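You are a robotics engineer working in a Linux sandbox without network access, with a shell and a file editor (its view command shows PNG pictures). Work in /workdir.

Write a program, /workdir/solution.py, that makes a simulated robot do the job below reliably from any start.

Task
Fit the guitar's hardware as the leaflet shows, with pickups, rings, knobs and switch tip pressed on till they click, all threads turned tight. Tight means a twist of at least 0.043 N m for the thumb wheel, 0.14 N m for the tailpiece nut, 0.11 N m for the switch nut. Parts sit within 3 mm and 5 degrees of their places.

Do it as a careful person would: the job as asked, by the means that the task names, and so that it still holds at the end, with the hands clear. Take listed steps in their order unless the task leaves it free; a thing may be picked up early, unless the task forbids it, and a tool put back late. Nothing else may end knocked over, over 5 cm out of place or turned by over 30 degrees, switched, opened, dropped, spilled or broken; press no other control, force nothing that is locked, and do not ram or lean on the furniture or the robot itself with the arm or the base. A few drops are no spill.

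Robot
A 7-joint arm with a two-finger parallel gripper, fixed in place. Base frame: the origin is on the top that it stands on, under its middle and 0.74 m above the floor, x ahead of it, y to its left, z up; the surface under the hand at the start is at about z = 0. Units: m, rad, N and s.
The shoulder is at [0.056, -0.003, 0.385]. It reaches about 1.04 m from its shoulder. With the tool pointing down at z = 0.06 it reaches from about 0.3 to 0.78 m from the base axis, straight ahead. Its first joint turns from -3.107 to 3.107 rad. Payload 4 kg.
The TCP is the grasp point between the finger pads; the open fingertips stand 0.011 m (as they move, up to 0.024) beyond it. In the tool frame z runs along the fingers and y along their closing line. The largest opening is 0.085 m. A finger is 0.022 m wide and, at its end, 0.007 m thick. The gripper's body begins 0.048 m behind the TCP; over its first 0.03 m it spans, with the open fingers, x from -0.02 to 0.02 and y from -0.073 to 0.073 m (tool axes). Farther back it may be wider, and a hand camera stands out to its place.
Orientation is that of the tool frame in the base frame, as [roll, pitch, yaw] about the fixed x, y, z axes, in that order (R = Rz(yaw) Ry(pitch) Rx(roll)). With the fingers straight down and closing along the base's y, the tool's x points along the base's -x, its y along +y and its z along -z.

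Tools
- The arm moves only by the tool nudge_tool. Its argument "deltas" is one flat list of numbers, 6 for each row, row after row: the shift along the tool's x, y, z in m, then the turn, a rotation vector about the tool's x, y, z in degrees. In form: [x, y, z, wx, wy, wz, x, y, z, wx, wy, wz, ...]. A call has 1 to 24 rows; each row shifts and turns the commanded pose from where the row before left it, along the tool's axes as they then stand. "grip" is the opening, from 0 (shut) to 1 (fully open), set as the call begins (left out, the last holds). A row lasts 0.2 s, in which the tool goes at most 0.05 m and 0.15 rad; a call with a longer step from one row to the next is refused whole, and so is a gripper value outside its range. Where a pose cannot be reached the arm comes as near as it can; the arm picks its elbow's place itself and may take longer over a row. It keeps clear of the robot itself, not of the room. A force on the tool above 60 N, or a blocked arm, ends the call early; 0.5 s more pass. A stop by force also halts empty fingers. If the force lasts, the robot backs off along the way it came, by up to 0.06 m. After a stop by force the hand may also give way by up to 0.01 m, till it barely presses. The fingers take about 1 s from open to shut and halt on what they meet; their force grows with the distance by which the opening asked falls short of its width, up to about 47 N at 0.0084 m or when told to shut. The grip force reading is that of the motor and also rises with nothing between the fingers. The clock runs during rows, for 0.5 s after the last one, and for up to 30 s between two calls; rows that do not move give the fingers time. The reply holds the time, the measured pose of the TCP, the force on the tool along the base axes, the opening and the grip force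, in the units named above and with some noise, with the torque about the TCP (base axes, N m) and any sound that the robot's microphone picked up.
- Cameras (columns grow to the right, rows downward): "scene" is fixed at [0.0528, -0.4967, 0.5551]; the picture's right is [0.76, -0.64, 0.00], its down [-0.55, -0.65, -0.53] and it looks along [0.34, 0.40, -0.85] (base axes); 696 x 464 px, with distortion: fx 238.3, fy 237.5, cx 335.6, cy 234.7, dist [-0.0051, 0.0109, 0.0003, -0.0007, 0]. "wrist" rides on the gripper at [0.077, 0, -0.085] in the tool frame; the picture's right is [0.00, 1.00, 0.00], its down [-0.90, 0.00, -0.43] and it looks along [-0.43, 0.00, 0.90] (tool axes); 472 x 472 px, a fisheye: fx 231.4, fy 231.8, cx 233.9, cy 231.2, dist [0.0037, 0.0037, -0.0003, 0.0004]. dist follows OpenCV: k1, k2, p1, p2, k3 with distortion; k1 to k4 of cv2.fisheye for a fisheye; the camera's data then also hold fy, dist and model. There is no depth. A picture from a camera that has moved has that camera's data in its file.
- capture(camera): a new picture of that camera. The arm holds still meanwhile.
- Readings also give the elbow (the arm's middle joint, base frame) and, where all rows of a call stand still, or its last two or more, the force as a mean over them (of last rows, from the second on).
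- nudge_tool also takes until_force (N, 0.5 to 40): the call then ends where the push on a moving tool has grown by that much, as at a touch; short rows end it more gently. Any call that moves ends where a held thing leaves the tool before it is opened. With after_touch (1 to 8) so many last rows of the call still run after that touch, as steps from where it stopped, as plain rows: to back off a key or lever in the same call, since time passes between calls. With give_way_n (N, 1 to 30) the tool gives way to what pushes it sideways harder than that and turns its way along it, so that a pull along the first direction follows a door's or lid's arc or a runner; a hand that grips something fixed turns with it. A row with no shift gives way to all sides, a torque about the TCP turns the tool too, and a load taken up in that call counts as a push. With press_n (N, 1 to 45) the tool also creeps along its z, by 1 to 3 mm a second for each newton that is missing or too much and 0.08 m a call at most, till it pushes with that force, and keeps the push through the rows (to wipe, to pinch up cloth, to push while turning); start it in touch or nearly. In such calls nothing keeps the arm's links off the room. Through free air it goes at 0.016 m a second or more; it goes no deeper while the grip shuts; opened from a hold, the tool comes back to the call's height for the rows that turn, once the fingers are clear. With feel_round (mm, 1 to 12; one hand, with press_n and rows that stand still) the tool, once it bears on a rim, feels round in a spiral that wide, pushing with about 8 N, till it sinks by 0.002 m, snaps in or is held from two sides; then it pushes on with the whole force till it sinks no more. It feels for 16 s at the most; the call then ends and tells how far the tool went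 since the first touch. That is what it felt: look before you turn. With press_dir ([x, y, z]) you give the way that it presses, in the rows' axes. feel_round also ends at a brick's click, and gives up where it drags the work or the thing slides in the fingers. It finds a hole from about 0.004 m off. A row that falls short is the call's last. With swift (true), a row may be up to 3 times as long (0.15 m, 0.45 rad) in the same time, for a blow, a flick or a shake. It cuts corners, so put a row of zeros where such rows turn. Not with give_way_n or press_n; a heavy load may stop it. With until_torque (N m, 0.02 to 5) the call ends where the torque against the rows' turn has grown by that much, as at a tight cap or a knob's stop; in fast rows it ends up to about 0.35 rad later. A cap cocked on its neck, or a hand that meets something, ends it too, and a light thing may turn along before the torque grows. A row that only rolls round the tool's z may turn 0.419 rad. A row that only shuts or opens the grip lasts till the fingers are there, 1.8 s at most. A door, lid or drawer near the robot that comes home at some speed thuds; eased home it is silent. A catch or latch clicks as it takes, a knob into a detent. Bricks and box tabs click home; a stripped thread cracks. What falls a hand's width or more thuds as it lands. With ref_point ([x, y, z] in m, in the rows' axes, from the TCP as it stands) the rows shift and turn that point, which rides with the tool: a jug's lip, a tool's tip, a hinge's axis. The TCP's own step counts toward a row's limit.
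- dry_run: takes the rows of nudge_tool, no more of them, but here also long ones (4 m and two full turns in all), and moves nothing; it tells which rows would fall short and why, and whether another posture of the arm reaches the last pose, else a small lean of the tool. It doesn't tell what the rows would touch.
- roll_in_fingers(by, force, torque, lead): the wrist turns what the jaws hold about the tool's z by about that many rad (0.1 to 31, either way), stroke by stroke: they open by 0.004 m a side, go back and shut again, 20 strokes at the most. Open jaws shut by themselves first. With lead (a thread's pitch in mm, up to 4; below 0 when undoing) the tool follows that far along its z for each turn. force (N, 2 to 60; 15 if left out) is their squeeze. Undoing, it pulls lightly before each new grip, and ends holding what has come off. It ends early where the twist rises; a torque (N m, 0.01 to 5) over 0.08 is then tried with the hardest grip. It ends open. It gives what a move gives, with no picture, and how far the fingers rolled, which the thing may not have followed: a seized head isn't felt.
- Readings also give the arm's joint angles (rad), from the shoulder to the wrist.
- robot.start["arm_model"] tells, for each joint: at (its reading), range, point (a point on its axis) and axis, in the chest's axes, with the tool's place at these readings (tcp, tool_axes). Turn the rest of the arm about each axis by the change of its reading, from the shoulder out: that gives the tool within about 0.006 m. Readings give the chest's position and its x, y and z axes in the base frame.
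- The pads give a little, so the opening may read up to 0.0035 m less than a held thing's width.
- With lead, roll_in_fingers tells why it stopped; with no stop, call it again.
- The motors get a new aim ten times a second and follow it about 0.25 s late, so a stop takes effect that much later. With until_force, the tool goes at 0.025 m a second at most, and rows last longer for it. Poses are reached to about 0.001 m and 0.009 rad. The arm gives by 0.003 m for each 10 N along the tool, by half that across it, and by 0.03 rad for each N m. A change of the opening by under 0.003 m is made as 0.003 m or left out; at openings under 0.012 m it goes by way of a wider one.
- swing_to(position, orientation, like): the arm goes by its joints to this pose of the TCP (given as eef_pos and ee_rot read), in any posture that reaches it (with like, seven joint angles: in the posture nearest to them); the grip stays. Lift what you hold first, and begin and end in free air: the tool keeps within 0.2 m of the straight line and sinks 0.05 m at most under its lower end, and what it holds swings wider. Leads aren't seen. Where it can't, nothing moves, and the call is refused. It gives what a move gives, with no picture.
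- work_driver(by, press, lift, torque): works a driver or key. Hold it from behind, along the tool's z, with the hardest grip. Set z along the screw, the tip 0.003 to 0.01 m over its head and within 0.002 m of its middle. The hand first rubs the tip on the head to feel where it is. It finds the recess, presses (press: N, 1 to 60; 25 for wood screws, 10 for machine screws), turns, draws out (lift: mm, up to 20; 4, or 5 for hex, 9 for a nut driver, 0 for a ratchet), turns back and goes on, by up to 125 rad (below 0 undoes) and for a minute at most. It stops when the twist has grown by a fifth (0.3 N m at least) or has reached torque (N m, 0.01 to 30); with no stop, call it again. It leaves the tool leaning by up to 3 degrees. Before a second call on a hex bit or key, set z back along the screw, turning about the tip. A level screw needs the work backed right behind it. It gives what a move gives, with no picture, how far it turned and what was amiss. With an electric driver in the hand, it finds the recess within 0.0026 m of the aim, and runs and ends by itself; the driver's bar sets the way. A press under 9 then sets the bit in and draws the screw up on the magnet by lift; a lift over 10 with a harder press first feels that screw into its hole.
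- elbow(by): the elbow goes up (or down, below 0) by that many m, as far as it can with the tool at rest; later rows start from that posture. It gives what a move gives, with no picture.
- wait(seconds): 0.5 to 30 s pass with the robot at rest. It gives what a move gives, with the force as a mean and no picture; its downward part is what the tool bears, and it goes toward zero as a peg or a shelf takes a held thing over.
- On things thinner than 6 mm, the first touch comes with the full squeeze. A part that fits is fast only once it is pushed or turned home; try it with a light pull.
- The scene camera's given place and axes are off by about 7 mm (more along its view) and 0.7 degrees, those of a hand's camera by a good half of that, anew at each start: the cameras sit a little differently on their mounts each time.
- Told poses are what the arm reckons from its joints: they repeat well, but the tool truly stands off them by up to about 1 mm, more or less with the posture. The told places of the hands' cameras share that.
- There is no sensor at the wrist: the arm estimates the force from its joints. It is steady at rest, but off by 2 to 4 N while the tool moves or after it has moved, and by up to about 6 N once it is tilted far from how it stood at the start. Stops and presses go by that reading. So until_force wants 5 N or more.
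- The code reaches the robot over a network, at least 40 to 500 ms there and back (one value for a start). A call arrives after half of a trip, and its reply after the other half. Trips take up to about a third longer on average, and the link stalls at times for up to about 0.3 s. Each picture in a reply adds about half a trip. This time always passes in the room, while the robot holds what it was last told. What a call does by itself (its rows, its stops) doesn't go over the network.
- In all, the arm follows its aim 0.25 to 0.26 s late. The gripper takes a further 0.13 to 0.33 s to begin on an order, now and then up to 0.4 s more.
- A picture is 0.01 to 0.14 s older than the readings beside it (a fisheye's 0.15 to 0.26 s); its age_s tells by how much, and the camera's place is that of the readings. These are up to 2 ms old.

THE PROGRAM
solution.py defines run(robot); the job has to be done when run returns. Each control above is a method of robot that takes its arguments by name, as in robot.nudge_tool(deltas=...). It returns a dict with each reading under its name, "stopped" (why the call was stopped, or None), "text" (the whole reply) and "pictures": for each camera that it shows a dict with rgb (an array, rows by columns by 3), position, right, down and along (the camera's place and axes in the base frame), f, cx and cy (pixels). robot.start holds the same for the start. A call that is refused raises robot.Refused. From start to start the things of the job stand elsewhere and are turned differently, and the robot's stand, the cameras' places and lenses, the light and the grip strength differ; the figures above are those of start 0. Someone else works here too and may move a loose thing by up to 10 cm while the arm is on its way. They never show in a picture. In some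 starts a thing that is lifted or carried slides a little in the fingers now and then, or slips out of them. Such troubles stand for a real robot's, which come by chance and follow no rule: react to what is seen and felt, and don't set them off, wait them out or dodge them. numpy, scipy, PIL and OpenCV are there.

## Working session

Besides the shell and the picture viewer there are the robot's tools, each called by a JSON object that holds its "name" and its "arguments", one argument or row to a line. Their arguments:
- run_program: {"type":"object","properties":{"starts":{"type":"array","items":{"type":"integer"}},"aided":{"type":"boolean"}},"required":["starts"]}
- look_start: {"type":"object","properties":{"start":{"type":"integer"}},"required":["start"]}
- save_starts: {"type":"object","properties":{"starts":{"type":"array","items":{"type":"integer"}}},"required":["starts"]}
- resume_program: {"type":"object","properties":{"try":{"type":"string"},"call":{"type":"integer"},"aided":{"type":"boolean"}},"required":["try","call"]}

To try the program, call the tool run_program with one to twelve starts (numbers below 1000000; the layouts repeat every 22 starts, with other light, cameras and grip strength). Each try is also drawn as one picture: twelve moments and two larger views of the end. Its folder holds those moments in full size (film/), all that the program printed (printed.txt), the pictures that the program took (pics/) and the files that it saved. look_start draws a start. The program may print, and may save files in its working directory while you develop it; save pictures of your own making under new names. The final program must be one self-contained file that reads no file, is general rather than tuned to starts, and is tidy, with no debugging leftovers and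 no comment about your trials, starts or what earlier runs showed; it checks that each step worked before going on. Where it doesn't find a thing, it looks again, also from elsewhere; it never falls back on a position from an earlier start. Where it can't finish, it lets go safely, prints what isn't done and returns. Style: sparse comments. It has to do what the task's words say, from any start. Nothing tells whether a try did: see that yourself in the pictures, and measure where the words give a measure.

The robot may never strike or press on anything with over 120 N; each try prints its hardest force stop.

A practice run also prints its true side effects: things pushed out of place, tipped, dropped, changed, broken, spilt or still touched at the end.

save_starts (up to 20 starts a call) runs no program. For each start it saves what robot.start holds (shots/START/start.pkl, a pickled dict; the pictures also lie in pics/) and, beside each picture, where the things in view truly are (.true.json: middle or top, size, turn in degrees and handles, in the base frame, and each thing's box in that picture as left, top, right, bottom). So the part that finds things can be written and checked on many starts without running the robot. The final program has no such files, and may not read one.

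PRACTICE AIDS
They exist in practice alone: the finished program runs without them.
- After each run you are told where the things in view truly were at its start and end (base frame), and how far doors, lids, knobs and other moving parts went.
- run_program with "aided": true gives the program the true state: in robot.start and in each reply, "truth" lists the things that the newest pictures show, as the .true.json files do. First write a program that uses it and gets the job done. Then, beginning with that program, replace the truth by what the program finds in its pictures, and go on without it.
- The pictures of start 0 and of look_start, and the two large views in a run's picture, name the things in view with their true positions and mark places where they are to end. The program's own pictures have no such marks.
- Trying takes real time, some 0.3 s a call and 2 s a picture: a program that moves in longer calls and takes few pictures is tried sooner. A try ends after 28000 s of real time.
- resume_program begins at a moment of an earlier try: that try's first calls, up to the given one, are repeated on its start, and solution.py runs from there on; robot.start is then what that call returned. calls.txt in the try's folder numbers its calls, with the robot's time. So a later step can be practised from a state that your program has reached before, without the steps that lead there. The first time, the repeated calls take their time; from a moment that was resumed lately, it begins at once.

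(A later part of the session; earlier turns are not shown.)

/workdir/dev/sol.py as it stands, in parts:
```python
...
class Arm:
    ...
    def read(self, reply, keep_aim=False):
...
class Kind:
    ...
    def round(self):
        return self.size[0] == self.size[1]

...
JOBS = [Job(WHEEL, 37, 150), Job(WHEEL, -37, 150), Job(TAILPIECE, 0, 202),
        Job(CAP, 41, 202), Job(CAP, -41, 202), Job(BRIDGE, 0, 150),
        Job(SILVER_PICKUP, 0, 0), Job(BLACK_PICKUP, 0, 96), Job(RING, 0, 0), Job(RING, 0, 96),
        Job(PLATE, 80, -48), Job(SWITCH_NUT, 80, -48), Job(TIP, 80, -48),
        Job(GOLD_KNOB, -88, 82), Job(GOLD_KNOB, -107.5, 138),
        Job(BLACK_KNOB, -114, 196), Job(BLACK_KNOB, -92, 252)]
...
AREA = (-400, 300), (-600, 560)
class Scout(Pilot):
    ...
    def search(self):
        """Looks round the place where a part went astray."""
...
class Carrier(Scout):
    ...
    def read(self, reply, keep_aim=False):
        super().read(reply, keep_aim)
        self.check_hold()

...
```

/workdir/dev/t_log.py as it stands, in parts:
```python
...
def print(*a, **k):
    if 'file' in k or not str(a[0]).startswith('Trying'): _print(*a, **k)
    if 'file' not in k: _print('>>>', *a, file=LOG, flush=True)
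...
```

```bash
cd /workdir
cat > dev/fails.py <<'EOF'
import sys,re,glob
d=glob.glob('/workdir/runs/%s'%sys.argv[1])[0]; jobs=[int(x) for x in sys.argv[2].split(',')]; N=int(sys.argv[3]) if len(sys.argv)>3 else 16
seg={};cur=None
for l in open(d+'/log.txt'):
    m=re.search(r'JOB (\d+)',l)
    if m: cur=int(m.group(1))
    l=re.sub(r' \d+s\]',']',l.rstrip()); l=re.sub(r' \d+s rail True 2 \d+','',l); l=re.sub(r'\s+',' ',l).replace("weak []","").replace('Trying again: ','').replace('. ',' ').replace('.]',']')
    l=re.sub(r'lack \[.*?\]','',l)
    seg.setdefault(cur,[]).append(l[:190])
for j in jobs:
    print('\n'.join(seg[j][:N])); 
    if len(seg[j])>N: print('   ... %d more; last: %s'%(len(seg[j])-N,seg[j][-1]))
EOF
python dev/fails.py 030_start9 2,6,7,8,16 14; python dev/fails.py 030_start10 1,2,6,8,14,16 14
```

```text
[567] JOB 2 tailpiece
[586] inspect tailpiece 0.52 [ 187 -345 6] t0 -> tailpiece 1.00 [ 187 -345 6] t0 err [-0.5 -0.5 0 ] dyaw -0 tilt 0
[586] pick [71.7 10.3] w 18 29
[598] DROP u 0.26 at [143 88 124]
>>> the tailpiece left the fingers
[620] noted 4 search tailpiece 1.00 [ 96 148 102] t0*  weak ['black knob 0.23 [ 3 -247 8] t0']
[620] found ['tailpiece 0.48 [176 135 6] t0*'] truth []
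[640] inspect tailpiece 0.48 [176 135 6] t0* -> tailpiece 1.00 [176 136 6] t0*
[716] noted 20 survey  weak ['black knob 0.23 [ 3 -247 8] t0']
[738] inspect tailpiece 0.51 [176 135 6] t0* -> tailpiece 1.00 [176 135 6] t0*
[738] turn by 10.6
[761] register [22.5 2 9.7]
>>> FAILED 2 tailpiece dev: one survey only
[763] turn by -10.4
   ... 1 more; last: [784] register [-11.2 -0.8 0.5]
[1424] JOB 6 silver pickup
[1445] inspect silver pickup 0.56 [-37 420 13] t0 -> silver pickup 1.00 [-34 428 13] t0
[1445] pick [-37 10.3] w 38 49
[1458] DROP u 0.16 at [ 30 312 125]
>>> the silver pickup left the fingers
[1479] noted 4 search silver pickup 1.00 [ 49 243 97] t0*  weak ['black knob 0.23 [ 3 -247 8] t0']
[1479] found ['silver pickup 0.45 [139 299 7] t180*'] truth []
[1500] inspect silver pickup 0.45 [139 299 7] t180* -> None None
[1514] noted 4 search silver pickup 0.45 [139 299 7] t180*  weak ['black knob 0.23 [ 3 -247 8] t0']
[1514] found ['silver pickup 0.34 [ 6 163 28] t180*'] truth []
[1535] inspect silver pickup 0.34 [ 6 163 28] t180* -> None None
[1551] noted 4 search silver pickup 0.34 [ 6 163 28] t180*  weak ['silver pickup 0.26 [ 26 274 67] t138*', 'black knob 0.23 [ 3 -247 8] t0']
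[1551] found ['silver pickup 0.26 [ 26 274 67] t138*'] truth []
[1551] turn by -16.2
   ... 23 more; last: >>> FAILED 6 silver pickup dev: one survey only
[1902] JOB 7 black pickup
[1922] inspect black pickup 0.69 [-141 380 13] t0 -> black pickup 1.00 [-141 380 13] t0
[1922] pick [-58.8 10.3] w 70 81
[1938] put down black pickup 1.00 [-70 490 13] t0 [-112.8 11.3]
[1954] inspect black pickup 1.00 [-70 490 13] t0 -> black pickup 1.00 [-70 490 13] t0
[1954] pick [-23 10.3] w 38 49
[1965] DROP u 0.17 at [ 14 270 125]
>>> the black pickup left the fingers
[1987] noted 4 search black pickup 1.00 [ 13 198 98] t0*  weak ['black knob 0.25 [175 174 8] t0']
[1987] found ['black pickup 0.49 [138 297 11] t171*'] truth []
[2008] inspect black pickup 0.49 [138 297 11] t171* -> black pickup 1.00 [130 299 20] t180*
[2084] noted 20 survey  weak ['black knob 0.25 [175 174 8] t0']
[2107] inspect black pickup 0.44 [-146 298 9] t180* -> black pickup 1.00 [-148 299 16] t180*
>>> FAILED 7 black pickup dev: one survey only
[2109] JOB 8 pickup ring
[2130] inspect pickup ring 0.78 [ 100 -191 4] t0 -> pickup ring 1.00 [ 100 -191 4] t0
[2130] pick [87.9 10.3] w 47 58
[2142] DROP u 0.42 at [ 64 -10 125]
>>> the pickup ring left the fingers
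[2164] noted 4 search pickup ring 1.00 [ 30 53 102] t0*  weak ['black knob 0.25 [175 174 8] t0']
[2164] found ['pickup ring 0.57 [49 21 54] t16*'] truth []
[2164] turn by -9.3
[2186] register [-23.2 72.7 -8.6]
[2203] inspect pickup ring 0.57 [49 21 54] t16* -> None None
[2219] noted 4 search pickup ring 0.57 [49 21 54] t16*  weak ['black knob 0.25 [175 174 8] t0', 'pickup ring 0.23 [-36 50 38] t25*']
[2219] found ['pickup ring 0.23 [-36 50 38] t25*'] truth []
[2234] inspect pickup ring 0.62 [ 23 -357 4] t0 -> pickup ring 1.00 [ 23 -357 4] t0
[2234] pick [61 -0] w 47 58
   ... 63 more; last: [2959] register [-4.8 71.7 0.4]
[4925] JOB 16 black knob
[4944] inspect black knob 0.41 [-193 69 10] t82* -> black knob 1.00 [-193 68 14] t84*
[5020] noted 20 survey  
[5047] inspect black knob 0.35 [-184 199 57] t105* -> None None
[5062] noted 4 search black knob 0.35 [-184 199 57] t105*  
[5062] found ['black knob 0.35 [-193 265 11] t81*'] truth []
[5080] inspect black knob 0.35 [-193 265 11] t81* -> None None
[5101] noted 4 search black knob 0.35 [-193 265 11] t81*  
[5101] found ['black knob 0.35 [-177 280 56] t80*'] truth []
[5120] inspect black knob 0.35 [-177 280 56] t80* -> None None
[5139] noted 4 search black knob 0.35 [-177 280 56] t80*  
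[5139] found ['black knob 0.39 [-157 170 12] t90*'] truth []
[5161] inspect black knob 0.39 [-157 170 12] t90* -> None None
[5181] noted 4 search black knob 0.39 [-157 170 12] t90*  
   ... 8 more; last: >>> Not done: [] cpu 3306 MB 351
[302] JOB 1 thumb wheel
[307] turn by 5.8
[328] register [12.9 -0.2 5.4]
[355] inspect thumb wheel 0.70 [11 4 32] t0* -> thumb wheel 1.00 [23 4 32] t0* err [-0.8 -0.3 0.4] dyaw 0 tilt 180
[355] turn by 5.6
[378] register [24.8 -0.2 10.4]
[401] inspect thumb wheel 1.00 [23 4 32] t0* -> thumb wheel 1.00 [35 5 32] t0* err [-0.4 0.3 0.4] dyaw 0 tilt 180
[401] turn by 4.1
[424] register [32.2 -0.3 13.7]
[450] inspect thumb wheel 1.00 [35 5 32] t0* -> thumb wheel 1.00 [42 6 32] t0* err [-0.3 -0.2 0.4] dyaw 0 tilt 180
[450] turn by 2.4
[473] register [34 -0.9 15.7]
[498] inspect thumb wheel 1.00 [42 6 32] t0* -> thumb wheel 1.00 [44 6 32] t0* err [-0.5 -0.1 0.4] dyaw 0 tilt 180
[498] turn by -16.3
   ... 16 more; last: [777] register [-24.8 -9.5 0.2]
[777] JOB 2 tailpiece
[796] inspect tailpiece 0.50 [ 203 -191 6] t0 -> tailpiece 1.00 [ 203 -191 6] t0 err [-0 -0.1 0 ] dyaw -0 tilt 0
[796] pick [73.7 10.3] w 18 29
>>> the fingers missed the tailpiece
[828] noted 4 search tailpiece 1.00 [ 203 -191 6] t0  weak ['gold knob 0.30 [ -3 -317 8] t0']
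[828] found ['tailpiece 0.54 [ 140 -231 6] t0'] truth [([141, -231, 6], 0)]
[843] inspect tailpiece 0.54 [ 140 -231 6] t0 -> tailpiece 1.00 [ 141 -231 6] t0 err [-0 -0 0] dyaw -0 tilt 0
[843] pick [-265.2 -0 ] w 18 67
[860] put down tailpiece 1.00 [-190 -490 6] t0 [-264.6 -0.1]
[876] inspect tailpiece 1.00 [-190 -490 6] t0 -> tailpiece 1.00 [-190 -489 6] t0 err [-0.5 -0.4 0 ] dyaw 0 tilt 0
[876] pick [-264.8 10.3] w 18 29
[888] DROP u 0.54 at [ 85 -222 126]
>>> the tailpiece left the fingers
[908] noted 4 search tailpiece 1.00 [ 109 -150 102] t0*  weak ['gold knob 0.30 [ -3 -317 8] t0']
   ... 34 more; last: [1332] register [-27.9 -10.4 -0.3]
[2496] JOB 6 silver pickup
[2515] inspect silver pickup 0.53 [ 97 408 13] t0 -> silver pickup 1.00 [ 97 409 13] t0 err [0 0.8 0 ] dyaw 0 tilt 0
[2515] pick [-167.9 15.5] w 38 49
[2530] DROP u 0.59 at [ 55 77 126]
>>> the silver pickup left the fingers
[2553] noted 4 search silver pickup 1.00 [15 17 98] t0*  
[2553] found ['silver pickup 0.67 [41 54 54] t180*', 'silver pickup 0.44 [-34 -9 26] t180*'] truth [([-31, 490, 13], 0), ([41, 55, 56], 0)]
[2570] inspect silver pickup 0.67 [41 54 54] t180* -> silver pickup 1.00 [41 55 56] t180* err [ 0.4 -0 0.2] dyaw -0 tilt 0
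[2570] pick [-176.1 25.8] w 38 49
[2589] put down silver pickup 1.00 [ 68 432 35] t90* [-218 -60.1]
[2611] inspect silver pickup 1.00 [ 68 432 35] t90* -> silver pickup 1.00 [ 68 431 35] t90* err [-0.1 0.2 0 ] dyaw 0 tilt 90
[2611] pick [-217.8 25.8] w 38 49
>>> swing_to was refused: it found no way there; nothing moved
[2632] put down silver pickup 1.00 [-171 491 13] t0* [-214.7 -60.1]
   ... 36 more; last: >>> FAILED 6 silver pickup dev: one survey only
[3236] JOB 8 pickup ring
[3256] inspect pickup ring 0.73 [ 101 -191 4] t0 -> pickup ring 1.00 [ 109 -188 4] t0 err [ 0.1 -0.6 0 ] dyaw -0 tilt 0
[3256] pick [-265.2 15.5] w 47 58
[3267] DROP u 0.03 at [ 108 -185 85]
>>> the pickup ring left the fingers
[3287] noted 4 search pickup ring 1.00 [ 108 -188 91] t0*  
[3287] found ['pickup ring 0.52 [ 107 -188 4] t0*'] truth [([108, -188, 4], 0), ([55, -333, 4], 0)]
[3302] inspect pickup ring 0.71 [ 54 -333 4] t0 -> pickup ring 1.00 [ 55 -334 4] t0 err [-0.4 -0.6 0 ] dyaw 0 tilt 0
[3302] pick [-262.9 20.6] w 47 53
[3320] put on [-180.2 20.4]
[3331] touch 9.4 home -0.2 [89.8 15.3]
[3340] touch 5.5 home -0.2 [89.8 15.4]
>>> the pickup ring is not on its place
[3363] noted 4 search pickup ring 1.00 [-32 -12 48] t0*  
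   ... 28 more; last: >>> FAILED 8 pickup ring a step failed every time
[4570] JOB 14 gold knob
[4590] inspect gold knob 1.00 [ -7 -320 8] t0 -> gold knob 1.00 [ -7 -320 8] t0 err [-0.5 -0.9 0 ] dyaw 0 tilt 0
[4667] noted 20 survey  
[4688] inspect gold knob 0.44 [ -6 -320 8] t0* -> gold knob 1.00 [ -6 -320 8] t0* err [-0.3 -0.8 0 ] dyaw 0 tilt 0
>>> FAILED 14 gold knob dev: one survey only
[5057] JOB 16 black knob
[5079] inspect black knob 0.30 [-194 113 13] t90* -> None None
[5092] noted 4 search black knob 0.30 [-194 113 13] t90*  weak ['black knob 0.33 [-179 267 48] t82*']
[5092] found ['black knob 0.33 [-179 267 48] t82*'] truth [([-120, 69, 53], 0), ([-35, -270, 8], 0), ([-145, 183, 53], 0)]
[5108] inspect black knob 0.33 [-179 267 48] t82* -> None None
[5128] noted 4 search black knob 0.33 [-179 267 48] t82*  weak ['black knob 0.33 [-156 266 10] t87*']
[5128] found ['black knob 0.33 [-156 266 10] t87*'] truth [([-120, 69, 53], 0), ([-35, -270, 8], 0), ([-145, 183, 53], 0)]
[5145] inspect black knob 0.33 [-156 266 10] t87* -> None None
[5164] noted 4 search black knob 0.33 [-156 266 10] t87*  weak ['black knob 0.23 [-151 321 12] t114*']
[5164] found ['black knob 0.23 [-151 321 12] t114*'] truth [([-120, 69, 53], 0), ([-35, -270, 8], 0), ([-145, 183, 53], 0)]
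[5190] inspect black knob 0.23 [-151 321 12] t114* -> None None
[5206] noted 4 search black knob 0.23 [-151 321 12] t114*  weak ['black knob 0.23 [-221 284 21] t105*']
[5206] found ['black knob 0.23 [-221 284 21] t105*'] truth [([-120, 69, 53], 0), ([-35, -270, 8], 0), ([-145, 183, 53], 0)]
[5229] inspect black knob 0.23 [-221 284 21] t105* -> None None
   ... 27 more; last: >>> Not done: [] cpu 3917 MB 342
```

```bash
cd /workdir; python - <<'EOF'
import glob,re
for d in sorted(glob.glob('/workdir/runs/02[3-9]_*'))+sorted(glob.glob('/workdir/runs/030_*')):
    try: L=open(d+'/trace.txt').read().split('\n')
    except: continue
    log=open(d+'/log.txt').read()
    picks=len(re.findall(r'\] pick ',log))
    out=[]
    n=0;t0=None
    for i,l in enumerate(L):
        if 'pick>grip' in l and re.search(r'w [\d.]+ (\d\d)N',l): n+=1; t0=float(l.split()[1])
        if 'held thing left' in l and "'grip'" not in l and re.search(r'put_on|put_down|pick',l):
            f=l.split(); m=re.search(r'\[([^\]]*)\]',l[l.find(' [',20):])
            out.append('#%d +%.0fs %s %s'%(n,float(f[1])-t0,f[2][-22:],[round(float(x)) for x in m.group(1).split()]))
    print(d[14:],picks,out)
EOF
```

```text
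Traceback (most recent call last):
  File "<stdin>", line 5, in <module>
FileNotFoundError: [Errno 2] No such file or directory: '/workdir/runs/023_start1/log.txt'
```

```bash
cd /workdir; python - <<'EOF'
import glob,re
for d in sorted(glob.glob('/workdir/runs/02[6-9]_*'))+sorted(glob.glob('/workdir/runs/030_*')):
    try: L=open(d+'/trace.txt').read().split('\n'); log=open(d+'/log.txt').read()
    except: continue
    picks=len(re.findall(r'\] pick ',log))
    out=[]
    n=0;t0=0
    for i,l in enumerate(L):
        if 'pick>grip' in l and re.search(r'w [\d.]+ (\d\d)N',l): n+=1; t0=float(l.split()[1])
        if 'held thing left' in l and "'grip'" not in l and re.search(r'put_on|put_down|pick',l):
            f=l.split(); m=re.search(r'\[([^\]]*)\]',l[l.find(' [',20):])
            out.append('#%d +%.0fs %s %s'%(n,float(f[1])-t0,f[2][-22:],[round(float(x)) for x in m.group(1).split()]))
    print(d[14:],picks,out)
EOF
grep -h "left the fingers\|slip" runs/026_*/log.txt | sort | uniq -c;  grep -h -B3 -A1 "held thing left" runs/026_start{0,13,8}/trace.txt | cut -c1-190 | head -40
```

```text
026_start0 22 ['#10 +3s h>put_down>travel>move [302, -274, 89]', '#11 +3s h>put_down>travel>move [303, -268, 90]']
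026_start13 10 ['#4 +2s fetch>pick>move [30, -397, 52]', '#10 +6s look_from>travel>swing [337, -77, 202]']
026_start19 4 ['#4 +18s put_on>lower>move [304, 23, 86]']
026_start2 19 []
026_start20 6 []
026_start3 21 []
026_start4 13 ['#3 +1s fetch>pick>move [500, -388, 54]']
026_start5 6 []
026_start7 14 ['#11 +6s look_from>travel>swing [323, -186, 171]']
026_start8 18 []
027_start7 0 []
028_start7 0 []
029_start7 4 ['#4 +6s put_on>travel>swing [322, -10, 124]']
030_start10 38 ['#23 +6s put_on>travel>swing [349, -154, 125]']
030_start11 45 []
030_start12 34 []
030_start14 34 []
030_start15 6 []
030_start16 8 ['#2 +21s put_on>push [339, 120, 82]', '#3 +2s fetch>pick>move [342, 119, 106]', '#6 +2s fetch>pick>move [317, 237, 103]', '#7 +2s fetch>pick>move [318, 238, 106]']
030_start17 35 []
030_start18 50 ['#10 +33s >put_down>travel>swing [-1, 480, 123]', '#14 +2s fetch>pick>move [393, 101, 92]', '#24 +18s >put_down>travel>swing [333, 537, 95]', '#33 +17s put_on>push [361, -36, 85]']
030_start6 2 []
030_start9 57 ['#34 +1s fetch>pick>move [280, 74, 81]']
960 2180 fasten>press>push nudge 4 {'press_n': 15} [297.6 -29.3  75.5] [-180.    10.2] F [-4.7 -0.7 14.7] w 41.7 2N 
961 2182 fasten>press>push nudge 4 {'press_n': 25} [297.4 -29.1  75.1] [-180.   10.] F [-4.7 -1.1 25.7] w 42.5 6N 
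962 2183 fasten>press>push nudge 4 {'press_n': 35} [297.2 -29.2  74.1] [-180.    10.1] F [-3.2  0.1 34.4] w 41.3 10N ['heard: snap']
963 2185 fasten>lift nudge 3  [297.2 -29.3  81.4] [-180.    10.6] F [-2.   0.1 -1.8] w 42.1 0N ['stopped in row 3: the held thing left the tool; the commanded pose is now the measured one']
964 2186 fasten>touch>grip nudge 1 {'grip': 0.48823529411764705} [297.4 -29.4  81.5] [-180.    10.6] F [-2.1  0.1 -1.7] w 42.1 0N 
--
1412 2954 fetch>pick>settle>move nudge 3  [ 303.1 -274.1   28.9] [-200.2    5.6] F [-2.9 -2.4  0.2] w 20.7 0N 
1413 2955 fetch>pick>grip nudge 1 {'grip': 0.07058823529411765} [ 303.1 -274.    28.8] [-200.2    5.6] F [-3.  -2.4  0.3] w 9.7 31N 
1414 2957 fetch>pick>move nudge 5  [ 302.7 -274.1   53.9] [-200.2    5.6] F [-2.6 -1.6 -3.3] w 9.7 32N 
1415 2958 fetch>put_down>travel>move nudge 4  [ 302.5 -274.4   89.4] [-200.2    6. ] F [-3.1 -2.  -0.4] w 5.9 0N ['stopped in row 3: the held thing left the tool; the commanded pose is now t
1416 2960 recover>lift nudge 5  [ 302.8 -274.2  124.6] [-200.2    6. ] F [-2.7 -1.8  0.4] w 5.9 0N 
--
1780 3627 fetch>pick>settle>move nudge 3  [ 302.3 -266.9   29.3] [-194.8    5.7] F [-2.4 -1.1  1.3] w 19.9 0N 
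1781 3629 fetch>pick>grip nudge 1 {'grip': 0.07058823529411765} [ 302.4 -267.    29.4] [-194.8    5.7] F [-2.4 -1.   1.3] w 9.4 31N 
1782 3631 fetch>pick>move nudge 5  [ 302.8 -266.8   54.2] [-194.8    5.7] F [-2.9 -2.1 -1.8] w 9.4 31N 
1783 3632 fetch>put_down>travel>move nudge 4  [ 302.8 -267.7   90. ] [-194.8    5.6] F [-1.7  0.2 -0.2] w 5.5 0N ['stopped in row 3: the held thing left the tool; the commanded pose is now t
1784 3634 recover>lift nudge 5  [ 302.6 -267.5  125.2] [-194.8    5.7] F [-1.7 -2.2  0.6] w 5.5 0N 
--
2379 4893 fasten>press>push nudge 4 {'press_n': 15} [277.7  66.9  76.2] [-188.1   15.5] F [-3.5 -0.6 14.8] w 41.7 2N 
2380 4894 fasten>press>push nudge 4 {'press_n': 25} [277.9  67.2  75.8] [-188.1   15.4] F [-3.8 -0.7 26.1] w 42.5 6N 
2381 4896 fasten>press>push nudge 4 {'press_n': 35} [277.4  67.   74.8] [-188.    15.1] F [-4.1 -2.8 32.2] w 41.0 10N ['heard: snap']
2382 4897 fasten>lift nudge 3  [277.4  67.   75.9] [-188.    15.2] F [-3.2  0.4 -0.5] w 38.6 1N ['stopped in row 3: the held thing left the tool; the commanded pose is now the measured one']
2383 4898 fasten>touch>grip nudge 1 {'grip': 0.48823529411764705} [277.3  67.   75.9] [-188.    15.2] F [-5.9 -2.4 -2.6] w 42.1 0N 
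--
421 961 fetch>pick>settle>move nudge 3  [  30.5 -397.9   26.6] [89.7  5.6] F [ 0.3  0.6 -1.8] w 30.7 0N 
422 963 fetch>pick>settle>move nudge 3  [  30.1 -397.3   26.6] [-269.8    5.8] F [ 0.5  0.7 -1.8] w 30.7 0N 
423 964 fetch>pick>grip nudge 1 {'grip': 0.12941176470588237} [  30.1 -397.4   26.6] [-269.8    5.8] F [ 0.5  0.6 -1.7] w 19.5 36N 
424 966 fetch>pick>move nudge 5  [  30.1 -397.4   51.6] [-269.8    5.7] F [-2.   1.9 -1.1] w 10.7 0N ['stopped in row 5: the held thing left the tool; the commanded pose is now the measured 
425 967 recover>grip nudge 1 {'grip': 0.22} [  30.1 -397.2   51.3] [-269.8    5.8] F [-2.   1.9 -1.2] w 18.7 0N 
--
1021 2270 fetch>pick>grip nudge 1 {'grip': 0.5117647058823529} [ 402.5 -265.3   27.1] [88.1 10.2] F [-0.3 -1.2  0.6] w 46.7 17N 
1022 2271 fetch>pick>move nudge 5  [ 401.9 -264.7   52.4] [88.2 10.2] F [ 0.4  0.  -2.9] w 46.7 18N 
1023 2273 put_on>check_guitar>look_from>travel>move nudge 4  [ 401.9 -264.8  125.5] [88.2 10.2] F [ 1.2 -0.2 -1.8] w 46.7 18N 
1024 2276 put_on>check_guitar>look_from>travel>swing swing 0  [336.9 -77.  201.6] [-184.3    3.1] F [ 0.3  0.3 -0.8] w 41.5 0N ['stopped: the held thing left the tool; the commanded pose is 
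1025 2277 recover>grip nudge 1 {'grip': 0.5823529411764706} [336.7 -77.5 201.6] [-184.3    3. ] F [1.  0.1 0.8] w 49.5 0N 
--
870 1894 fasten>press>push nudge 4 {'press_n': 15} [ 295.2 -179.3   74.8] [-180.1    5.6] F [-0.3  0.9 15.3] w 41.6 2N 
871 1896 fasten>press>push nudge 4 {'press_n': 25} [ 295.4 -179.1   74.3] [-180.3    5.4] F [-1.9  1.3 26.6] w 42.4 5N 
872 1898 fasten>press>push nudge 4 {'press_n': 35} [ 295.4 -179.4   73.5] [-180.1    5.2] F [-3.3  2.3 36.3] w 41.2 12N ['heard: snap']
873 1899 fasten>lift nudge 3  [ 294.9 -178.7   74.9] [-180.2    5.6] F [-0.1  0.7  1.3] w 42.0 0N ['stopped in row 3: the held thing left the tool; the commanded pose is now the measured one
```

```bash
cd /workdir; sed -i "s/    l=re.sub(r'lack/    l=re.sub(r'weak \\\\[.*\\\\]','',l); l=re.sub(r'inspect .*? -> ','inspect -> ',l); l=re.sub(r'noted 4 search.*','',l)\n    if re.fullmatch(r'\\\\[\\\\d+\\\\] *',l) or 'register' in l: continue\n    l=re.sub(r'lack/" dev/fails.py; python dev/fails.py 030_start10 2,6,8 30 | tail -62; python dev/fails.py 030_start11 10,16 14
```

```text
[2496] JOB 6 silver pickup
[2515] inspect -> silver pickup 1.00 [ 97 409 13] t0 err [0 0.8 0 ] dyaw 0 tilt 0
[2515] pick [-167.9 15.5] w 38 49
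[2530] DROP u 0.59 at [ 55 77 126]
>>> the silver pickup left the fingers
[2553] found ['silver pickup 0.67 [41 54 54] t180*', 'silver pickup 0.44 [-34 -9 26] t180*'] truth [([-31, 490, 13], 0), ([41, 55, 56], 0)]
[2570] inspect -> silver pickup 1.00 [41 55 56] t180* err [ 0.4 -0 0.2] dyaw -0 tilt 0
[2570] pick [-176.1 25.8] w 38 49
[2589] put down silver pickup 1.00 [ 68 432 35] t90* [-218 -60.1]
[2611] inspect -> silver pickup 1.00 [ 68 431 35] t90* err [-0.1 0.2 0 ] dyaw 0 tilt 90
[2611] pick [-217.8 25.8] w 38 49
>>> swing_to was refused: it found no way there; nothing moved
[2632] put down silver pickup 1.00 [-171 491 13] t0* [-214.7 -60.1]
[2660] inspect -> None None
[2679] found [] truth []
[2699] inspect -> silver pickup 1.00 [-172 491 13] t180*
[2699] pick [-125.4 25.8] w 70 81
[2719] put down silver pickup 1.00 [-171 491 19] t90* [-214.7 -60.2]
[2741] inspect -> silver pickup 1.00 [-170 490 19] t90* err [-1.3 0.7 0 ] dyaw 0 tilt 90
[2741] pick [-34.6 25.8] w 70 81
>>> swing_to was refused: it found no way there; nothing moved
[2759] put down silver pickup 1.00 [-349 490 13] t0* [ 10.2 -60.1]
[2784] inspect -> silver pickup 1.00 [-351 491 13] t180* err [-0.5 1 0 ] dyaw 0 tilt 180
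[2784] pick [-79.7 25.8] w 38 49
[2801] put down silver pickup 1.00 [-348 490 35] t90* [ 10.4 -60.3]
[2823] inspect -> silver pickup 1.00 [-348 491 35] t90* err [-0.6 0.1 0 ] dyaw -2 tilt 90
[2823] pick [ 9.4 25.8] w 38 49
>>> swing_to was refused: it found no way there; nothing moved
[2852] inspect -> silver pickup 1.00 [-348 491 35] t90* err [-0.8 0 0 ] dyaw -1 tilt 90
[2852] pick [10 37.2] w 38 49
   ... 16 more; last: >>> FAILED 6 silver pickup dev: one survey only
[3236] JOB 8 pickup ring
[3256] inspect -> pickup ring 1.00 [ 109 -188 4] t0 err [ 0.1 -0.6 0 ] dyaw -0 tilt 0
[3256] pick [-265.2 15.5] w 47 58
[3267] DROP u 0.03 at [ 108 -185 85]
>>> the pickup ring left the fingers
[3287] found ['pickup ring 0.52 [ 107 -188 4] t0*'] truth [([108, -188, 4], 0), ([55, -333, 4], 0)]
[3302] inspect -> pickup ring 1.00 [ 55 -334 4] t0 err [-0.4 -0.6 0 ] dyaw 0 tilt 0
[3302] pick [-262.9 20.6] w 47 53
[3320] put on [-180.2 20.4]
[3331] touch 9.4 home -0.2 [89.8 15.3]
[3340] touch 5.5 home -0.2 [89.8 15.4]
>>> the pickup ring is not on its place
[3363] found ['pickup ring 0.38 [-34 -11 52] t0*'] truth [([108, -188, 4], 0), ([-33, -11, 52], 1)]
[3383] inspect -> pickup ring 1.00 [-34 -12 52] t8* err [-0.9 -0.6 0.2] dyaw 0 tilt 1
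[3405] inspect -> pickup ring 1.00 [ 107 -188 4] t0* err [-0.6 0.2 0 ] dyaw -0 tilt 0
[3405] pick [-266.4 15.5] w 47 58
[3426] put on [-180.1 15.6]
>>> the pickup ring's place is out of reach
[3453] found ['pickup ring 0.33 [ -26 -108 36] t21*'] truth [([-33, -13, 57], 1), ([-32, -12, 49], 1)]
>>> the pickup ring's place is out of reach
[3475] found [] truth [([-33, -13, 57], 1), ([-32, -12, 49], 1)]
>>> the pickup ring's place is out of reach
[3497] found [] truth [([-33, -13, 57], 1), ([-32, -12, 49], 1)]
>>> the pickup ring's place is out of reach
[3519] found [] truth [([-33, -13, 57], 1), ([-32, -12, 49], 1)]
>>> the pickup ring's place is out of reach
[3541] found [] truth [([-33, -13, 57], 1), ([-32, -12, 49], 1)]
>>> the pickup ring's place is out of reach
[3563] found [] truth [([-33, -13, 57], 1), ([-32, -12, 49], 1)]
>>> the pickup ring's place is out of reach
   ... 3 more; last: >>> FAILED 8 pickup ring a step failed every time
[2610] JOB 10 switch plate
[2632] inspect -> switch plate 1.00 [-136 -257 18] t0 err [ 1 -0.6 0 ] dyaw 0 tilt 0
[2632] pick [-255 5.7] w 36 47
[2644] DROP u 0.21 at [ 33 -127 125]
>>> the switch plate left the fingers
[2665] found ['switch plate 0.73 [ 36 -127 4] t7*'] truth [([35, -127, 4], 174)]
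[2687] inspect -> switch plate 1.00 [ 35 -127 4] t9* err [0.7 0.2 0 ] dyaw 0 tilt 174
[2762] noted 20 survey  
[2789] inspect -> switch plate 1.00 [ 35 -127 4] t7* err [ 0.5 0.4 -0 ] dyaw 0 tilt 174
[2789] turn by 11.0
>>> FAILED 10 switch plate dev: one survey only
[2814] turn by -10.9
[2836] turn by -1.6
[3665] JOB 16 black knob
[3691] inspect -> black knob 1.00 [ -9 470 13] t90* err [-0 0.3 0.5] dyaw 0 tilt 90
[3691] pick [-214.4 -37.2] w 25 36
[3702] DROP u 0.28 at [-19 533 126]
>>> the black knob left the fingers
[3723] found [] truth [([-125, 135, 53], 0), ([-105, 79, 53], 0), ([-147, 601, 12], 90), ([-131, 193, 53], 0)]
[3730] touch None home 1.8 [-134.8 15.5]
>>> the black knob is not on its place
[3753] found ['black knob 0.35 [-158 257 12] t90*'] truth [([-125, 135, 53], 0), ([-105, 79, 53], 0), ([-147, 601, 12], 90), ([-131, 193, 53], 0)]
[3778] inspect -> None None
[3794] found ['black knob 0.37 [-195 266 11] t83*'] truth [([-125, 135, 53], 0), ([-105, 79, 53], 0), ([-147, 601, 12], 90), ([-131, 193, 53], 0)]
[3811] inspect -> None None
[3833] found ['black knob 0.29 [-180 283 50] t119*'] truth [([-125, 135, 53], 0), ([-105, 79, 53], 0), ([-147, 601, 12], 90), ([-131, 193, 53], 0)]
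[3851] inspect -> None None
   ... 37 more; last: >>> Not done: [] cpu 1944 MB 353
```

```bash
cd /workdir; python dev/fails.py 030_start12 1,6,10,12,14,16 13;  python dev/fails.py 030_start14 0,14 22
```

```text
[303] JOB 1 thumb wheel
[329] inspect -> thumb wheel 1.00 [-142 -139 11] t0* err [0.5 1 0 ] dyaw 0 tilt 180
[329] pick [-240 20.6] w 19 30
[340] DROP u 0.52 at [-28 -12 125]
>>> the thumb wheel left the fingers
[363] found ['thumb wheel 0.58 [-24 4 32] t0*'] truth []
[363] turn by -7.6
[408] inspect -> None None
[423] found ['thumb wheel 0.61 [-47 7 32] t0*'] truth []
[423] turn by -8.1
[468] inspect -> None None
[489] found ['thumb wheel 0.28 [-71 14 32] t0*'] truth []
[511] inspect -> None None
   ... 14 more; last: [809] turn by -1.7
[1918] JOB 6 silver pickup
[1941] inspect -> silver pickup 1.00 [-208 340 13] t0 err [0.2 0.3 0 ] dyaw 0 tilt 0
[1941] pick [-176.7 15.5] w 38 49
[1954] DROP u 0.24 at [-22 108 126]
>>> the silver pickup left the fingers
[1978] found ['silver pickup 0.71 [-13 65 54] t180*'] truth [([-115, 388, 13], 0), ([-13, 67, 56], 0)]
[2001] inspect -> silver pickup 1.00 [-13 67 56] t0* err [0.7 0.4 0.2] dyaw 0 tilt 0
[2001] pick [-176.5 15.5] w 38 49
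[2025] put on [-178 16.1]
[2036] touch -9.9 home -13.8 [-179.2 15.3]
[2046] touch -9.8 home -13.8 [-178.7 15.3]
[2061] touch -10.0 home -13.8 [-178.8 15.7]
>>> the silver pickup is not home
   ... 11 more; last: >>> FAILED 6 silver pickup dev: one survey only
[2679] JOB 10 switch plate
[2700] inspect -> switch plate 1.00 [-136 -255 18] t0 err [1.3 0.5 0 ] dyaw 0 tilt 0
[2700] pick [-255 10.3] w 36 47
[2713] DROP u 0.24 at [ 26 -110 125]
>>> the switch plate left the fingers
[2734] found ['switch plate 0.53 [ 2 -174 2] t0*'] truth [([1, -174, 2], 180)]
[2760] inspect -> switch plate 1.00 [ 3 -173 2] t0* err [1.3 0.6 0 ] dyaw 0 tilt 180
[2826] noted 18 survey  
[2851] inspect -> switch plate 1.00 [ 2 -173 2] t0* err [0.9 0.5 0 ] dyaw 0 tilt 180
>>> FAILED 10 switch plate dev: one survey only
[3010] JOB 12 switch tip
[3030] inspect -> switch tip 1.00 [-183 -395 6] t90 err [1.6 0.8 0 ] dyaw 0 tilt 90
[3030] pick [81.2 25.8] w 12 23
>>> there is no clear way
>>> there is no clear way
>>> there is no clear way
>>> there is no clear way
>>> there is no clear way
>>> there is no clear way
>>> there is no clear way
>>> there is no clear way
>>> there is no clear way
>>> there is no clear way
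   ... 4 more; last: [3059] put down switch tip 1.00 [-153 -410 10] t0 [-171.8 -48.7]
[3201] JOB 14 gold knob
[3223] inspect -> gold knob 1.00 [ -71 -155 8] t0 err [0.8 1.1 0 ] dyaw 0 tilt 0
[3291] noted 18 survey  
[3315] inspect -> gold knob 1.00 [ -71 -155 8] t0* err [0.5 0.8 0 ] dyaw 0 tilt 0
>>> FAILED 14 gold knob dev: one survey only
[3437] JOB 16 black knob
[3464] inspect -> black knob 1.00 [ 17 -191 11] t170* err [ 1.1 0.7 -0.2] dyaw 0 tilt 163
[3529] noted 18 survey  
[3551] inspect -> black knob 1.00 [ 18 -191 11] t170* err [ 1.2 0.9 -0.3] dyaw 0 tilt 163
>>> FAILED 16 black knob dev: one survey only
>>> Not done: [] cpu 1768 MB 335
[124] JOB 0 thumb wheel
[146] inspect -> thumb wheel 1.00 [-134 -155 19] t0 err [-0.6 0.1 0 ] dyaw 0 tilt 0
[146] pick [-255 15.5] w 19 30
[159] DROP u 0.62 at [ 41 151 99]
>>> the thumb wheel left the fingers
[181] found ['thumb wheel 0.65 [ 14 146 49] t9*'] truth [([15, 148, 46], 180), ([-134, -205, 19], 0)]
[200] inspect -> thumb wheel 1.00 [ 14 147 46] t0* err [-0.9 -1 0.2] dyaw 0 tilt 180
[200] pick [-165 10.3] w 19 30
[217] put on [-167.2 10.1]
[228] touch 3.5 home 3.8 [-165 10.2]
[249] touch 3.9 home 3.8 [-164.9 10.2]
[257] roll False
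[266] roll False
[275] roll False
[284] roll False
[293] roll False
[302] roll False
>>> the thumb wheel is not tight
[316] touch 3.8 home 3.8 [-164.9 10.2]
[337] touch 3.8 home 3.8 [-165 10.2]
[346] roll False
[355] roll False
   ... 69 more; last: >>> FAILED 0 thumb wheel a step failed every time
[3333] JOB 14 gold knob
[3364] inspect -> gold knob 1.00 [-192 -149 15] t49* err [-1.1 0.1 1.3] dyaw 0 tilt 44
[3364] pick [-207.2 20.6] w 25 36
[3381] put down gold knob 1.00 [-288 -334 8] t0* [-247.9 45.9]
[3404] inspect -> gold knob 1.00 [-287 -331 8] t0* err [-0.9 0.1 0 ] dyaw 0 tilt 0
[3404] pick [90 25.8] w 25 36
[3418] DROP u 0.98 at [-134 135 111]
>>> the gold knob left the fingers
[3444] found ['gold knob 0.55 [-169 82 11] t0*'] truth [([-117, 79, 53], 0), ([-168, 83, 10], 12), ([-170, -159, 8], 0), ([207, -402, 8], 0)]
[3470] inspect -> gold knob 1.00 [-168 82 12] t10* err [-0.4 -0.6 2.3] dyaw 0 tilt 12
[3543] noted 20 survey  
[3568] inspect -> gold knob 1.00 [-168 82 12] t11* err [-0.4 -0.6 2.1] dyaw 0 tilt 12
>>> FAILED 14 gold knob dev: one survey only
```

```bash
cd /workdir
for r in 029_start7 030_start10 030_start18; do echo == $r; grep -B3 -A3 "left the fingers" runs/$r/log.txt | awk 'BEGIN{RS="--\n"} !/DROP/ {print}' | cut -c1-170 | head -32; done
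```

```text
== 029_start7
[1016 2233s] register [27.   2.2  9.9]
[1032 2264s] inspect pickup ring 0.62 [ -30. -230.    4.] t0 -> pickup ring 1.00 [ -30. -230.    4.] t0 err [-0.1  0.   0. ] dyaw 0 tilt 0
[1032 2264s] pick [74.1 10.3] w 47 58 
>>> Trying again: the pickup ring left the fingers
[1066 2325s] noted 4 search pickup ring 1.00 [ 23.  69. 101.] t0* 16s rail True 2 9 lack [] weak ['pickup ring 0.30 [33.  5. 59.] t0*']
[1086 2389s] inspect pickup ring 0.30 [33.  5. 59.] t0* -> None None
[1103 2423s] noted 4 search pickup ring 0.30 [33.  5. 59.] t0* 15s rail True 2 8 lack ['pickup ring'] weak []

== 030_start10
[4043 9647s] JOB 10 switch plate
[4066 9693s] inspect switch plate 0.78 [-134. -256.   18.] t0 -> switch plate 1.00 [-135. -257.   18.] t0 err [-0.4 -0.4  0. ] dyaw 0 tilt 0
[4066 9693s] pick [-255.     5.7] w 36 47 
>>> Trying again: the switch plate left the fingers
[4097 9750s] noted 4 search switch plate 1.00 [ 44. -75. 104.] t0* 4s rail True 2 7 lack [] weak []
[4097 9750s]    found ['switch plate 0.64 [ 49. -61.  45.] t0*'] truth [([48, -60, 45], 0)]
[4103 9764s] touch 0.2 home -0.2 [-195.2    5.9] 

== 030_start18
>>> Trying again: swing_to was refused: it found no way there; nothing moved
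>>> Trying again: swing_to was refused: it found no way there; nothing moved
>>> Trying again: swing_to was refused: it found no way there; nothing moved
>>> Trying again: the tailpiece nut left the fingers
[1930 4403s] noted 4 search tailpiece nut 1.00 [-326.  457.  115.] t100* 5s rail True 2 13 lack [] weak ['black knob 0.33 [  -3. -164.    8.] t0']
[1930 4403s]    found ['tailpiece nut 0.39 [-392.  445.    7.] t0*'] truth [([-392, 445, 7], 0), ([25, 204, 62], 0)]
[1950 4443s] inspect tailpiece nut 0.39 [-392.  445.    7.] t0* -> tailpiece nut 1.00 [-393.  445.    9.] t9* err [-0.5 -0.4  1.5] dyaw 0 tilt 0

[2626 6007s] put down black pickup 1.00 [ 71. 467.  19.] t90* [-65.4 -60.3]
[2647 6043s] inspect black pickup 1.00 [ 71. 467.  19.] t90* -> black pickup 1.00 [ 72. 467.  19.] t90* err [0.8 0.4 0. ] dyaw 0 tilt 90
[2647 6043s] pick [-245.5   25.8] w 70 81 
>>> Trying again: the black pickup left the fingers
[2683 6118s] noted 4 search black pickup 1.00 [ 24. 522.  88.] t16* 45s rail True 2 10 lack [] weak ['black knob 0.33 [  -3. -164.    8.] t0']
[2683 6118s]    found ['black pickup 0.77 [ 87. 442.  13.] t180*'] truth [([86, 442, 13], 0), ([-14, -3, 42], 0)]
[2703 6182s] inspect black pickup 0.77 [ 87. 442.  13.] t180* -> black pickup 1.00 [ 87. 442.  13.] t0* err [1.3 0.3 0.5] dyaw -1 tilt 0

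[2902 6655s]    found ['pickup ring 0.68 [ 46. -67.  56.] t14*'] truth [([44, -66, 56], 14), ([-4, -376, 4], 0)]
[2915 6703s] inspect pickup ring 0.68 [ 46. -67.  56.] t14* -> pickup ring 1.00 [ 46. -66.  56.] t12* err [ 1.3 -0.4 -0.3] dyaw 2 tilt 14
[2915 6703s] pick [88.8 15.5] w 47 85 
>>> Trying again: the pickup ring left the fingers
[2949 6769s] noted 4 search pickup ring 1.00 [ 46. -67.  88.] t12* 25s rail True 2 9 lack [] weak ['black knob 0.33 [  -3. -164.    8.] t0']
[2949 6769s]    found ['pickup ring 0.67 [ 39. -67.  53.] t16*'] truth [([37, -67, 53], 15), ([-4, -376, 4], 0)]
[2949 6769s] turn by -7.5

[3176 7384s] register [-18.2  -3.6   0.1]
[3198 7441s] inspect pickup ring 0.62 [ -7. -75.  54.] t15* -> pickup ring 1.00 [ -9. -70.  47.] t0* err [-41.7   0.5  -5.8] dyaw 1 tilt 15
[3198 7441s] pick [-247.6   15.5] w 47 85 
>>> Trying again: the pickup ring left the fingers
[3231 7520s] noted 4 search pickup ring 1.00 [ -9. -70.  79.] t0* 26s rail True 2 9 lack [] weak ['black knob 0.33 [  -3. -164.    8.] t0', 'pickup ring 0.30 [ -14. -129.
[3231 7520s]    found ['pickup ring 0.30 [ -14. -129.   45.] t11*', 'pickup ring 0.26 [-134. -162.    2.] t0*'] truth [([32, -70, 53], 15), ([-20, -3, 53], 15)]
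[3249 7584s] inspect pickup ring 0.30 [ -14. -129.   45.] t11* -> None None
```

```bash
cd /workdir; python dev/fails.py 030_start17 1,4,6,11,12,13,14 9;  python dev/fails.py 030_start18 2,8,9,10,11,14,16 9
```

```text
[286] JOB 1 thumb wheel
[291] turn by 4.1
[335] inspect -> thumb wheel 1.00 [18 11 32] t0* err [0.8 0.2 0.4] dyaw 0 tilt 0
[335] turn by 3.9
[379] inspect -> thumb wheel 1.00 [25 11 32] t0* err [0.1 0.3 0.4] dyaw 0 tilt 0
[379] turn by 7.4
[427] inspect -> thumb wheel 1.00 [39 15 32] t0* err [-0.1 0 0.4] dyaw 0 tilt 0
[427] turn by -14.8
[515] noted 18 survey  
   ... 10 more; last: [690] turn by -10.6
[999] JOB 4 tailpiece nut
[1019] inspect -> None None
[1033] found ['tailpiece nut 0.28 [173 292 10] t90*'] truth [([-192, -243, 7], 0), ([16, 196, 62], 0)]
[1054] inspect -> None None
[1068] found ['tailpiece nut 0.28 [171 201 6] t91*'] truth [([-192, -243, 7], 0), ([16, 196, 62], 0)]
[1089] inspect -> None None
[1103] found ['tailpiece nut 0.27 [173 217 9] t109*'] truth [([-192, -243, 7], 0), ([16, 196, 62], 0)]
[1124] inspect -> None None
[1138] found ['tailpiece nut 0.26 [171 251 5] t89*'] truth [([-192, -243, 7], 0), ([16, 196, 62], 0)]
   ... 35 more; last: >>> FAILED 4 tailpiece nut dev: one survey only
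[2519] JOB 6 silver pickup
[2540] inspect -> silver pickup 1.00 [-145 411 13] t0 err [0.1 1.4 0 ] dyaw -0 tilt 0
[2540] pick [-32.1 15.5] w 38 49
[2557] DROP u 0.86 at [-32 -5 98]
>>> the silver pickup left the fingers
[2581] found ['silver pickup 0.59 [-30 -7 47] t173*'] truth [([-271, 300, 13], 0), ([-31, -6, 47], 8)]
[2600] inspect -> silver pickup 1.00 [-30 -5 47] t171* err [ 0.7 0.3 -0.3] dyaw -1 tilt 8
[2667] noted 18 survey  
[2688] inspect -> silver pickup 1.00 [-31 -6 47] t7* err [ 0.2 -0.3 0.2] dyaw -1 tilt 8
   ... 1 more; last: >>> FAILED 6 silver pickup dev: one survey only
[3312] JOB 11 switch nut
[3335] inspect -> switch nut 1.00 [-134 -308 20] t0 err [-0.5 -0.7 0 ] dyaw 0 tilt 0
[3335] pick [-255 10.3] w 21 32
[3347] DROP u 0.47 at [ -83 -280 125]
>>> the switch nut left the fingers
[3368] found ['switch nut 0.57 [ -68 -263 4] t0*'] truth [([-68, -262, 4], 0)]
[3392] inspect -> switch nut 1.00 [ -68 -263 4] t0* err [-0 -1.2 0 ] dyaw 0 tilt 0
[3459] noted 18 survey  
[3484] inspect -> switch nut 1.00 [ -68 -263 4] t0* err [-0.3 -1 0 ] dyaw 0 tilt 0
   ... 1 more; last: >>> FAILED 11 switch nut dev: one survey only
[3486] JOB 12 switch tip
[3509] inspect -> switch tip 1.00 [ 0 -360 10] t0
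[3578] noted 19 survey  
[3601] inspect -> switch tip 1.00 [ 1 -360 10] t0*
>>> FAILED 12 switch tip dev: one survey only
[3603] JOB 13 gold knob
[3620] inspect -> gold knob 1.00 [ -70 -157 8] t0 err [-0.6 -0.6 0 ] dyaw 0 tilt 0
[3636] inspect -> gold knob 1.00 [-216 -478 8] t0 err [-1.8 -1.3 0 ] dyaw 0 tilt 0
[3636] pick [-225 20.6] w 25 36
[3649] DROP u 0.38 at [ -73 -391 125]
>>> the gold knob left the fingers
[3669] found ['gold knob 0.35 [-174 -255 12] t90*'] truth [([-69, -157, 8], 0), ([-174, -255, 12], 90), ([23, -205, 8], 0), ([-236, -344, 8], 0)]
[3675] touch None home 1.8 [-135.3 20.7]
>>> the gold knob is not on its place
   ... 41 more; last: >>> FAILED 13 gold knob a step failed every time
[4230] JOB 14 gold knob
[4248] inspect -> gold knob 1.00 [ -70 -157 8] t0 err [-1 -0.5 0 ] dyaw 0 tilt 0
[4316] noted 19 survey  
[4334] inspect -> gold knob 1.00 [ -70 -157 8] t0* err [-0.3 -0.7 0 ] dyaw 0 tilt 0
[4359] inspect -> gold knob 1.00 [-174 -257 13] t90* err [-0.4 -1.1 0.5] dyaw 0 tilt 90
[4359] pick [32.6 43 ] w 25 31
[4377] put down gold knob 1.00 [ 71 -369 8] t0* [ 45.5 -34.3]
[4400] inspect -> gold knob 1.00 [ 71 -369 8] t0* err [-0.7 -0.9 0 ] dyaw 0 tilt 0
[4400] pick [-225 15.5] w 25 36
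   ... 10 more; last: >>> FAILED 14 gold knob dev: one survey only
[1243] JOB 2 tailpiece
[1263] inspect -> tailpiece 1.00 [ 186 -345 6] t0 err [ 0.6 -0.4 0 ] dyaw -0 tilt 0
[1263] pick [80.7 2.3] w 18 29
[1278] DROP u 0.86 at [ 2 202 118]
>>> the tailpiece left the fingers
[1299] found ['tailpiece 0.42 [110 251 7] t8*'] truth [([-1, 202, 49], 0)]
[1319] inspect -> tailpiece 1.00 [112 260 -1] t0*
[1383] noted 18 survey  
[1383] turn by -5.8
   ... 12 more; last: [1524] turn by -11.4
[2749] JOB 8 pickup ring
[2771] inspect -> pickup ring 1.00 [ 101 -191 4] t0 err [ 1.1 -0.2 0 ] dyaw -0 tilt 0
[2771] pick [88 15.5] w 47 58
[2782] DROP u 0.43 at [ 49 -64 125]
>>> the pickup ring left the fingers
[2805] found ['pickup ring 0.67 [ 43 -61 58] t15*'] truth [([41, -61, 58], 14), ([-4, -376, 4], 0)]
[2820] inspect -> pickup ring 1.00 [ 42 -61 58] t13* err [ 1.2 -0.2 -0.3] dyaw 1 tilt 14
[2820] pick [-215.2 10.3] w 47 85
>>> the fingers missed the pickup ring
   ... 82 more; last: >>> FAILED 8 pickup ring dev: one survey only
[4208] JOB 9 pickup ring
[4276] noted 18 survey  
[4293] inspect -> pickup ring 1.00 [ 22 -74 52] t9* err [ 0.8 0.1 -1 ] dyaw 0 tilt 15
>>> FAILED 9 pickup ring dev: one survey only
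[4295] JOB 10 switch plate
[4318] inspect -> switch plate 1.00 [-135 -257 18] t0 err [ 0.8 -0.4 0 ] dyaw 0 tilt 0
[4318] pick [-240 15.5] w 36 47
[4330] DROP u 0.89 at [ 51 -56 99]
>>> the switch plate left the fingers
[4352] found ['switch plate 0.50 [ 52 -55 59] t42*'] truth [([51, -55, 58], 41)]
[4367] inspect -> switch plate 1.00 [ 52 -55 59] t41* err [0.7 0.1 1.1] dyaw 0 tilt 41
[4367] pick [-179 5.7] w 36 47
>>> the fingers did not pass the switch plate
   ... 31 more; last: [4719] put down switch plate 1.00 [ 150 -230 2] t0* [-207.8 5.6]
[4719] JOB 11 switch nut
[4739] inspect -> switch nut 1.00 [-135 -307 20] t0 err [ 0.7 -0.4 0 ] dyaw 0 tilt 0
[4739] pick [-255 10.3] w 21 32
[4752] DROP u 0.36 at [ 26 -151 125]
>>> the switch nut left the fingers
[4773] found ['switch nut 0.66 [ 32 -186 4] t0*'] truth [([31, -185, 4], 0)]
[4798] inspect -> switch nut 1.00 [ 33 -185 4] t0* err [ 1.2 -0.4 0 ] dyaw 0 tilt 0
[4798] pick [-195 10.3] w 21 32
[4824] put on [-193.1 10.8]
   ... 27 more; last: >>> FAILED 11 switch nut a step failed every time
[5389] JOB 14 gold knob
[5410] inspect -> gold knob 1.00 [ -70 -156 8] t0 err [ 0.5 -0.1 0 ] dyaw 0 tilt 0
[5474] noted 18 survey  
[5492] inspect -> gold knob 1.00 [ -70 -157 8] t0* err [ 0.4 -0.5 0 ] dyaw 0 tilt 0
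>>> FAILED 14 gold knob dev: one survey only
[5587] JOB 16 black knob
[5608] inspect -> black knob 1.00 [ -4 -165 8] t0 err [ 1 -1 0] dyaw 0 tilt 0
[5675] noted 19 survey  
[5699] inspect -> black knob 1.00 [ -3 -165 8] t0* err [ 1.1 -0.9 0 ] dyaw 0 tilt 0
>>> FAILED 16 black knob dev: one survey only
>>> Not done: [] cpu 2254 MB 336
```

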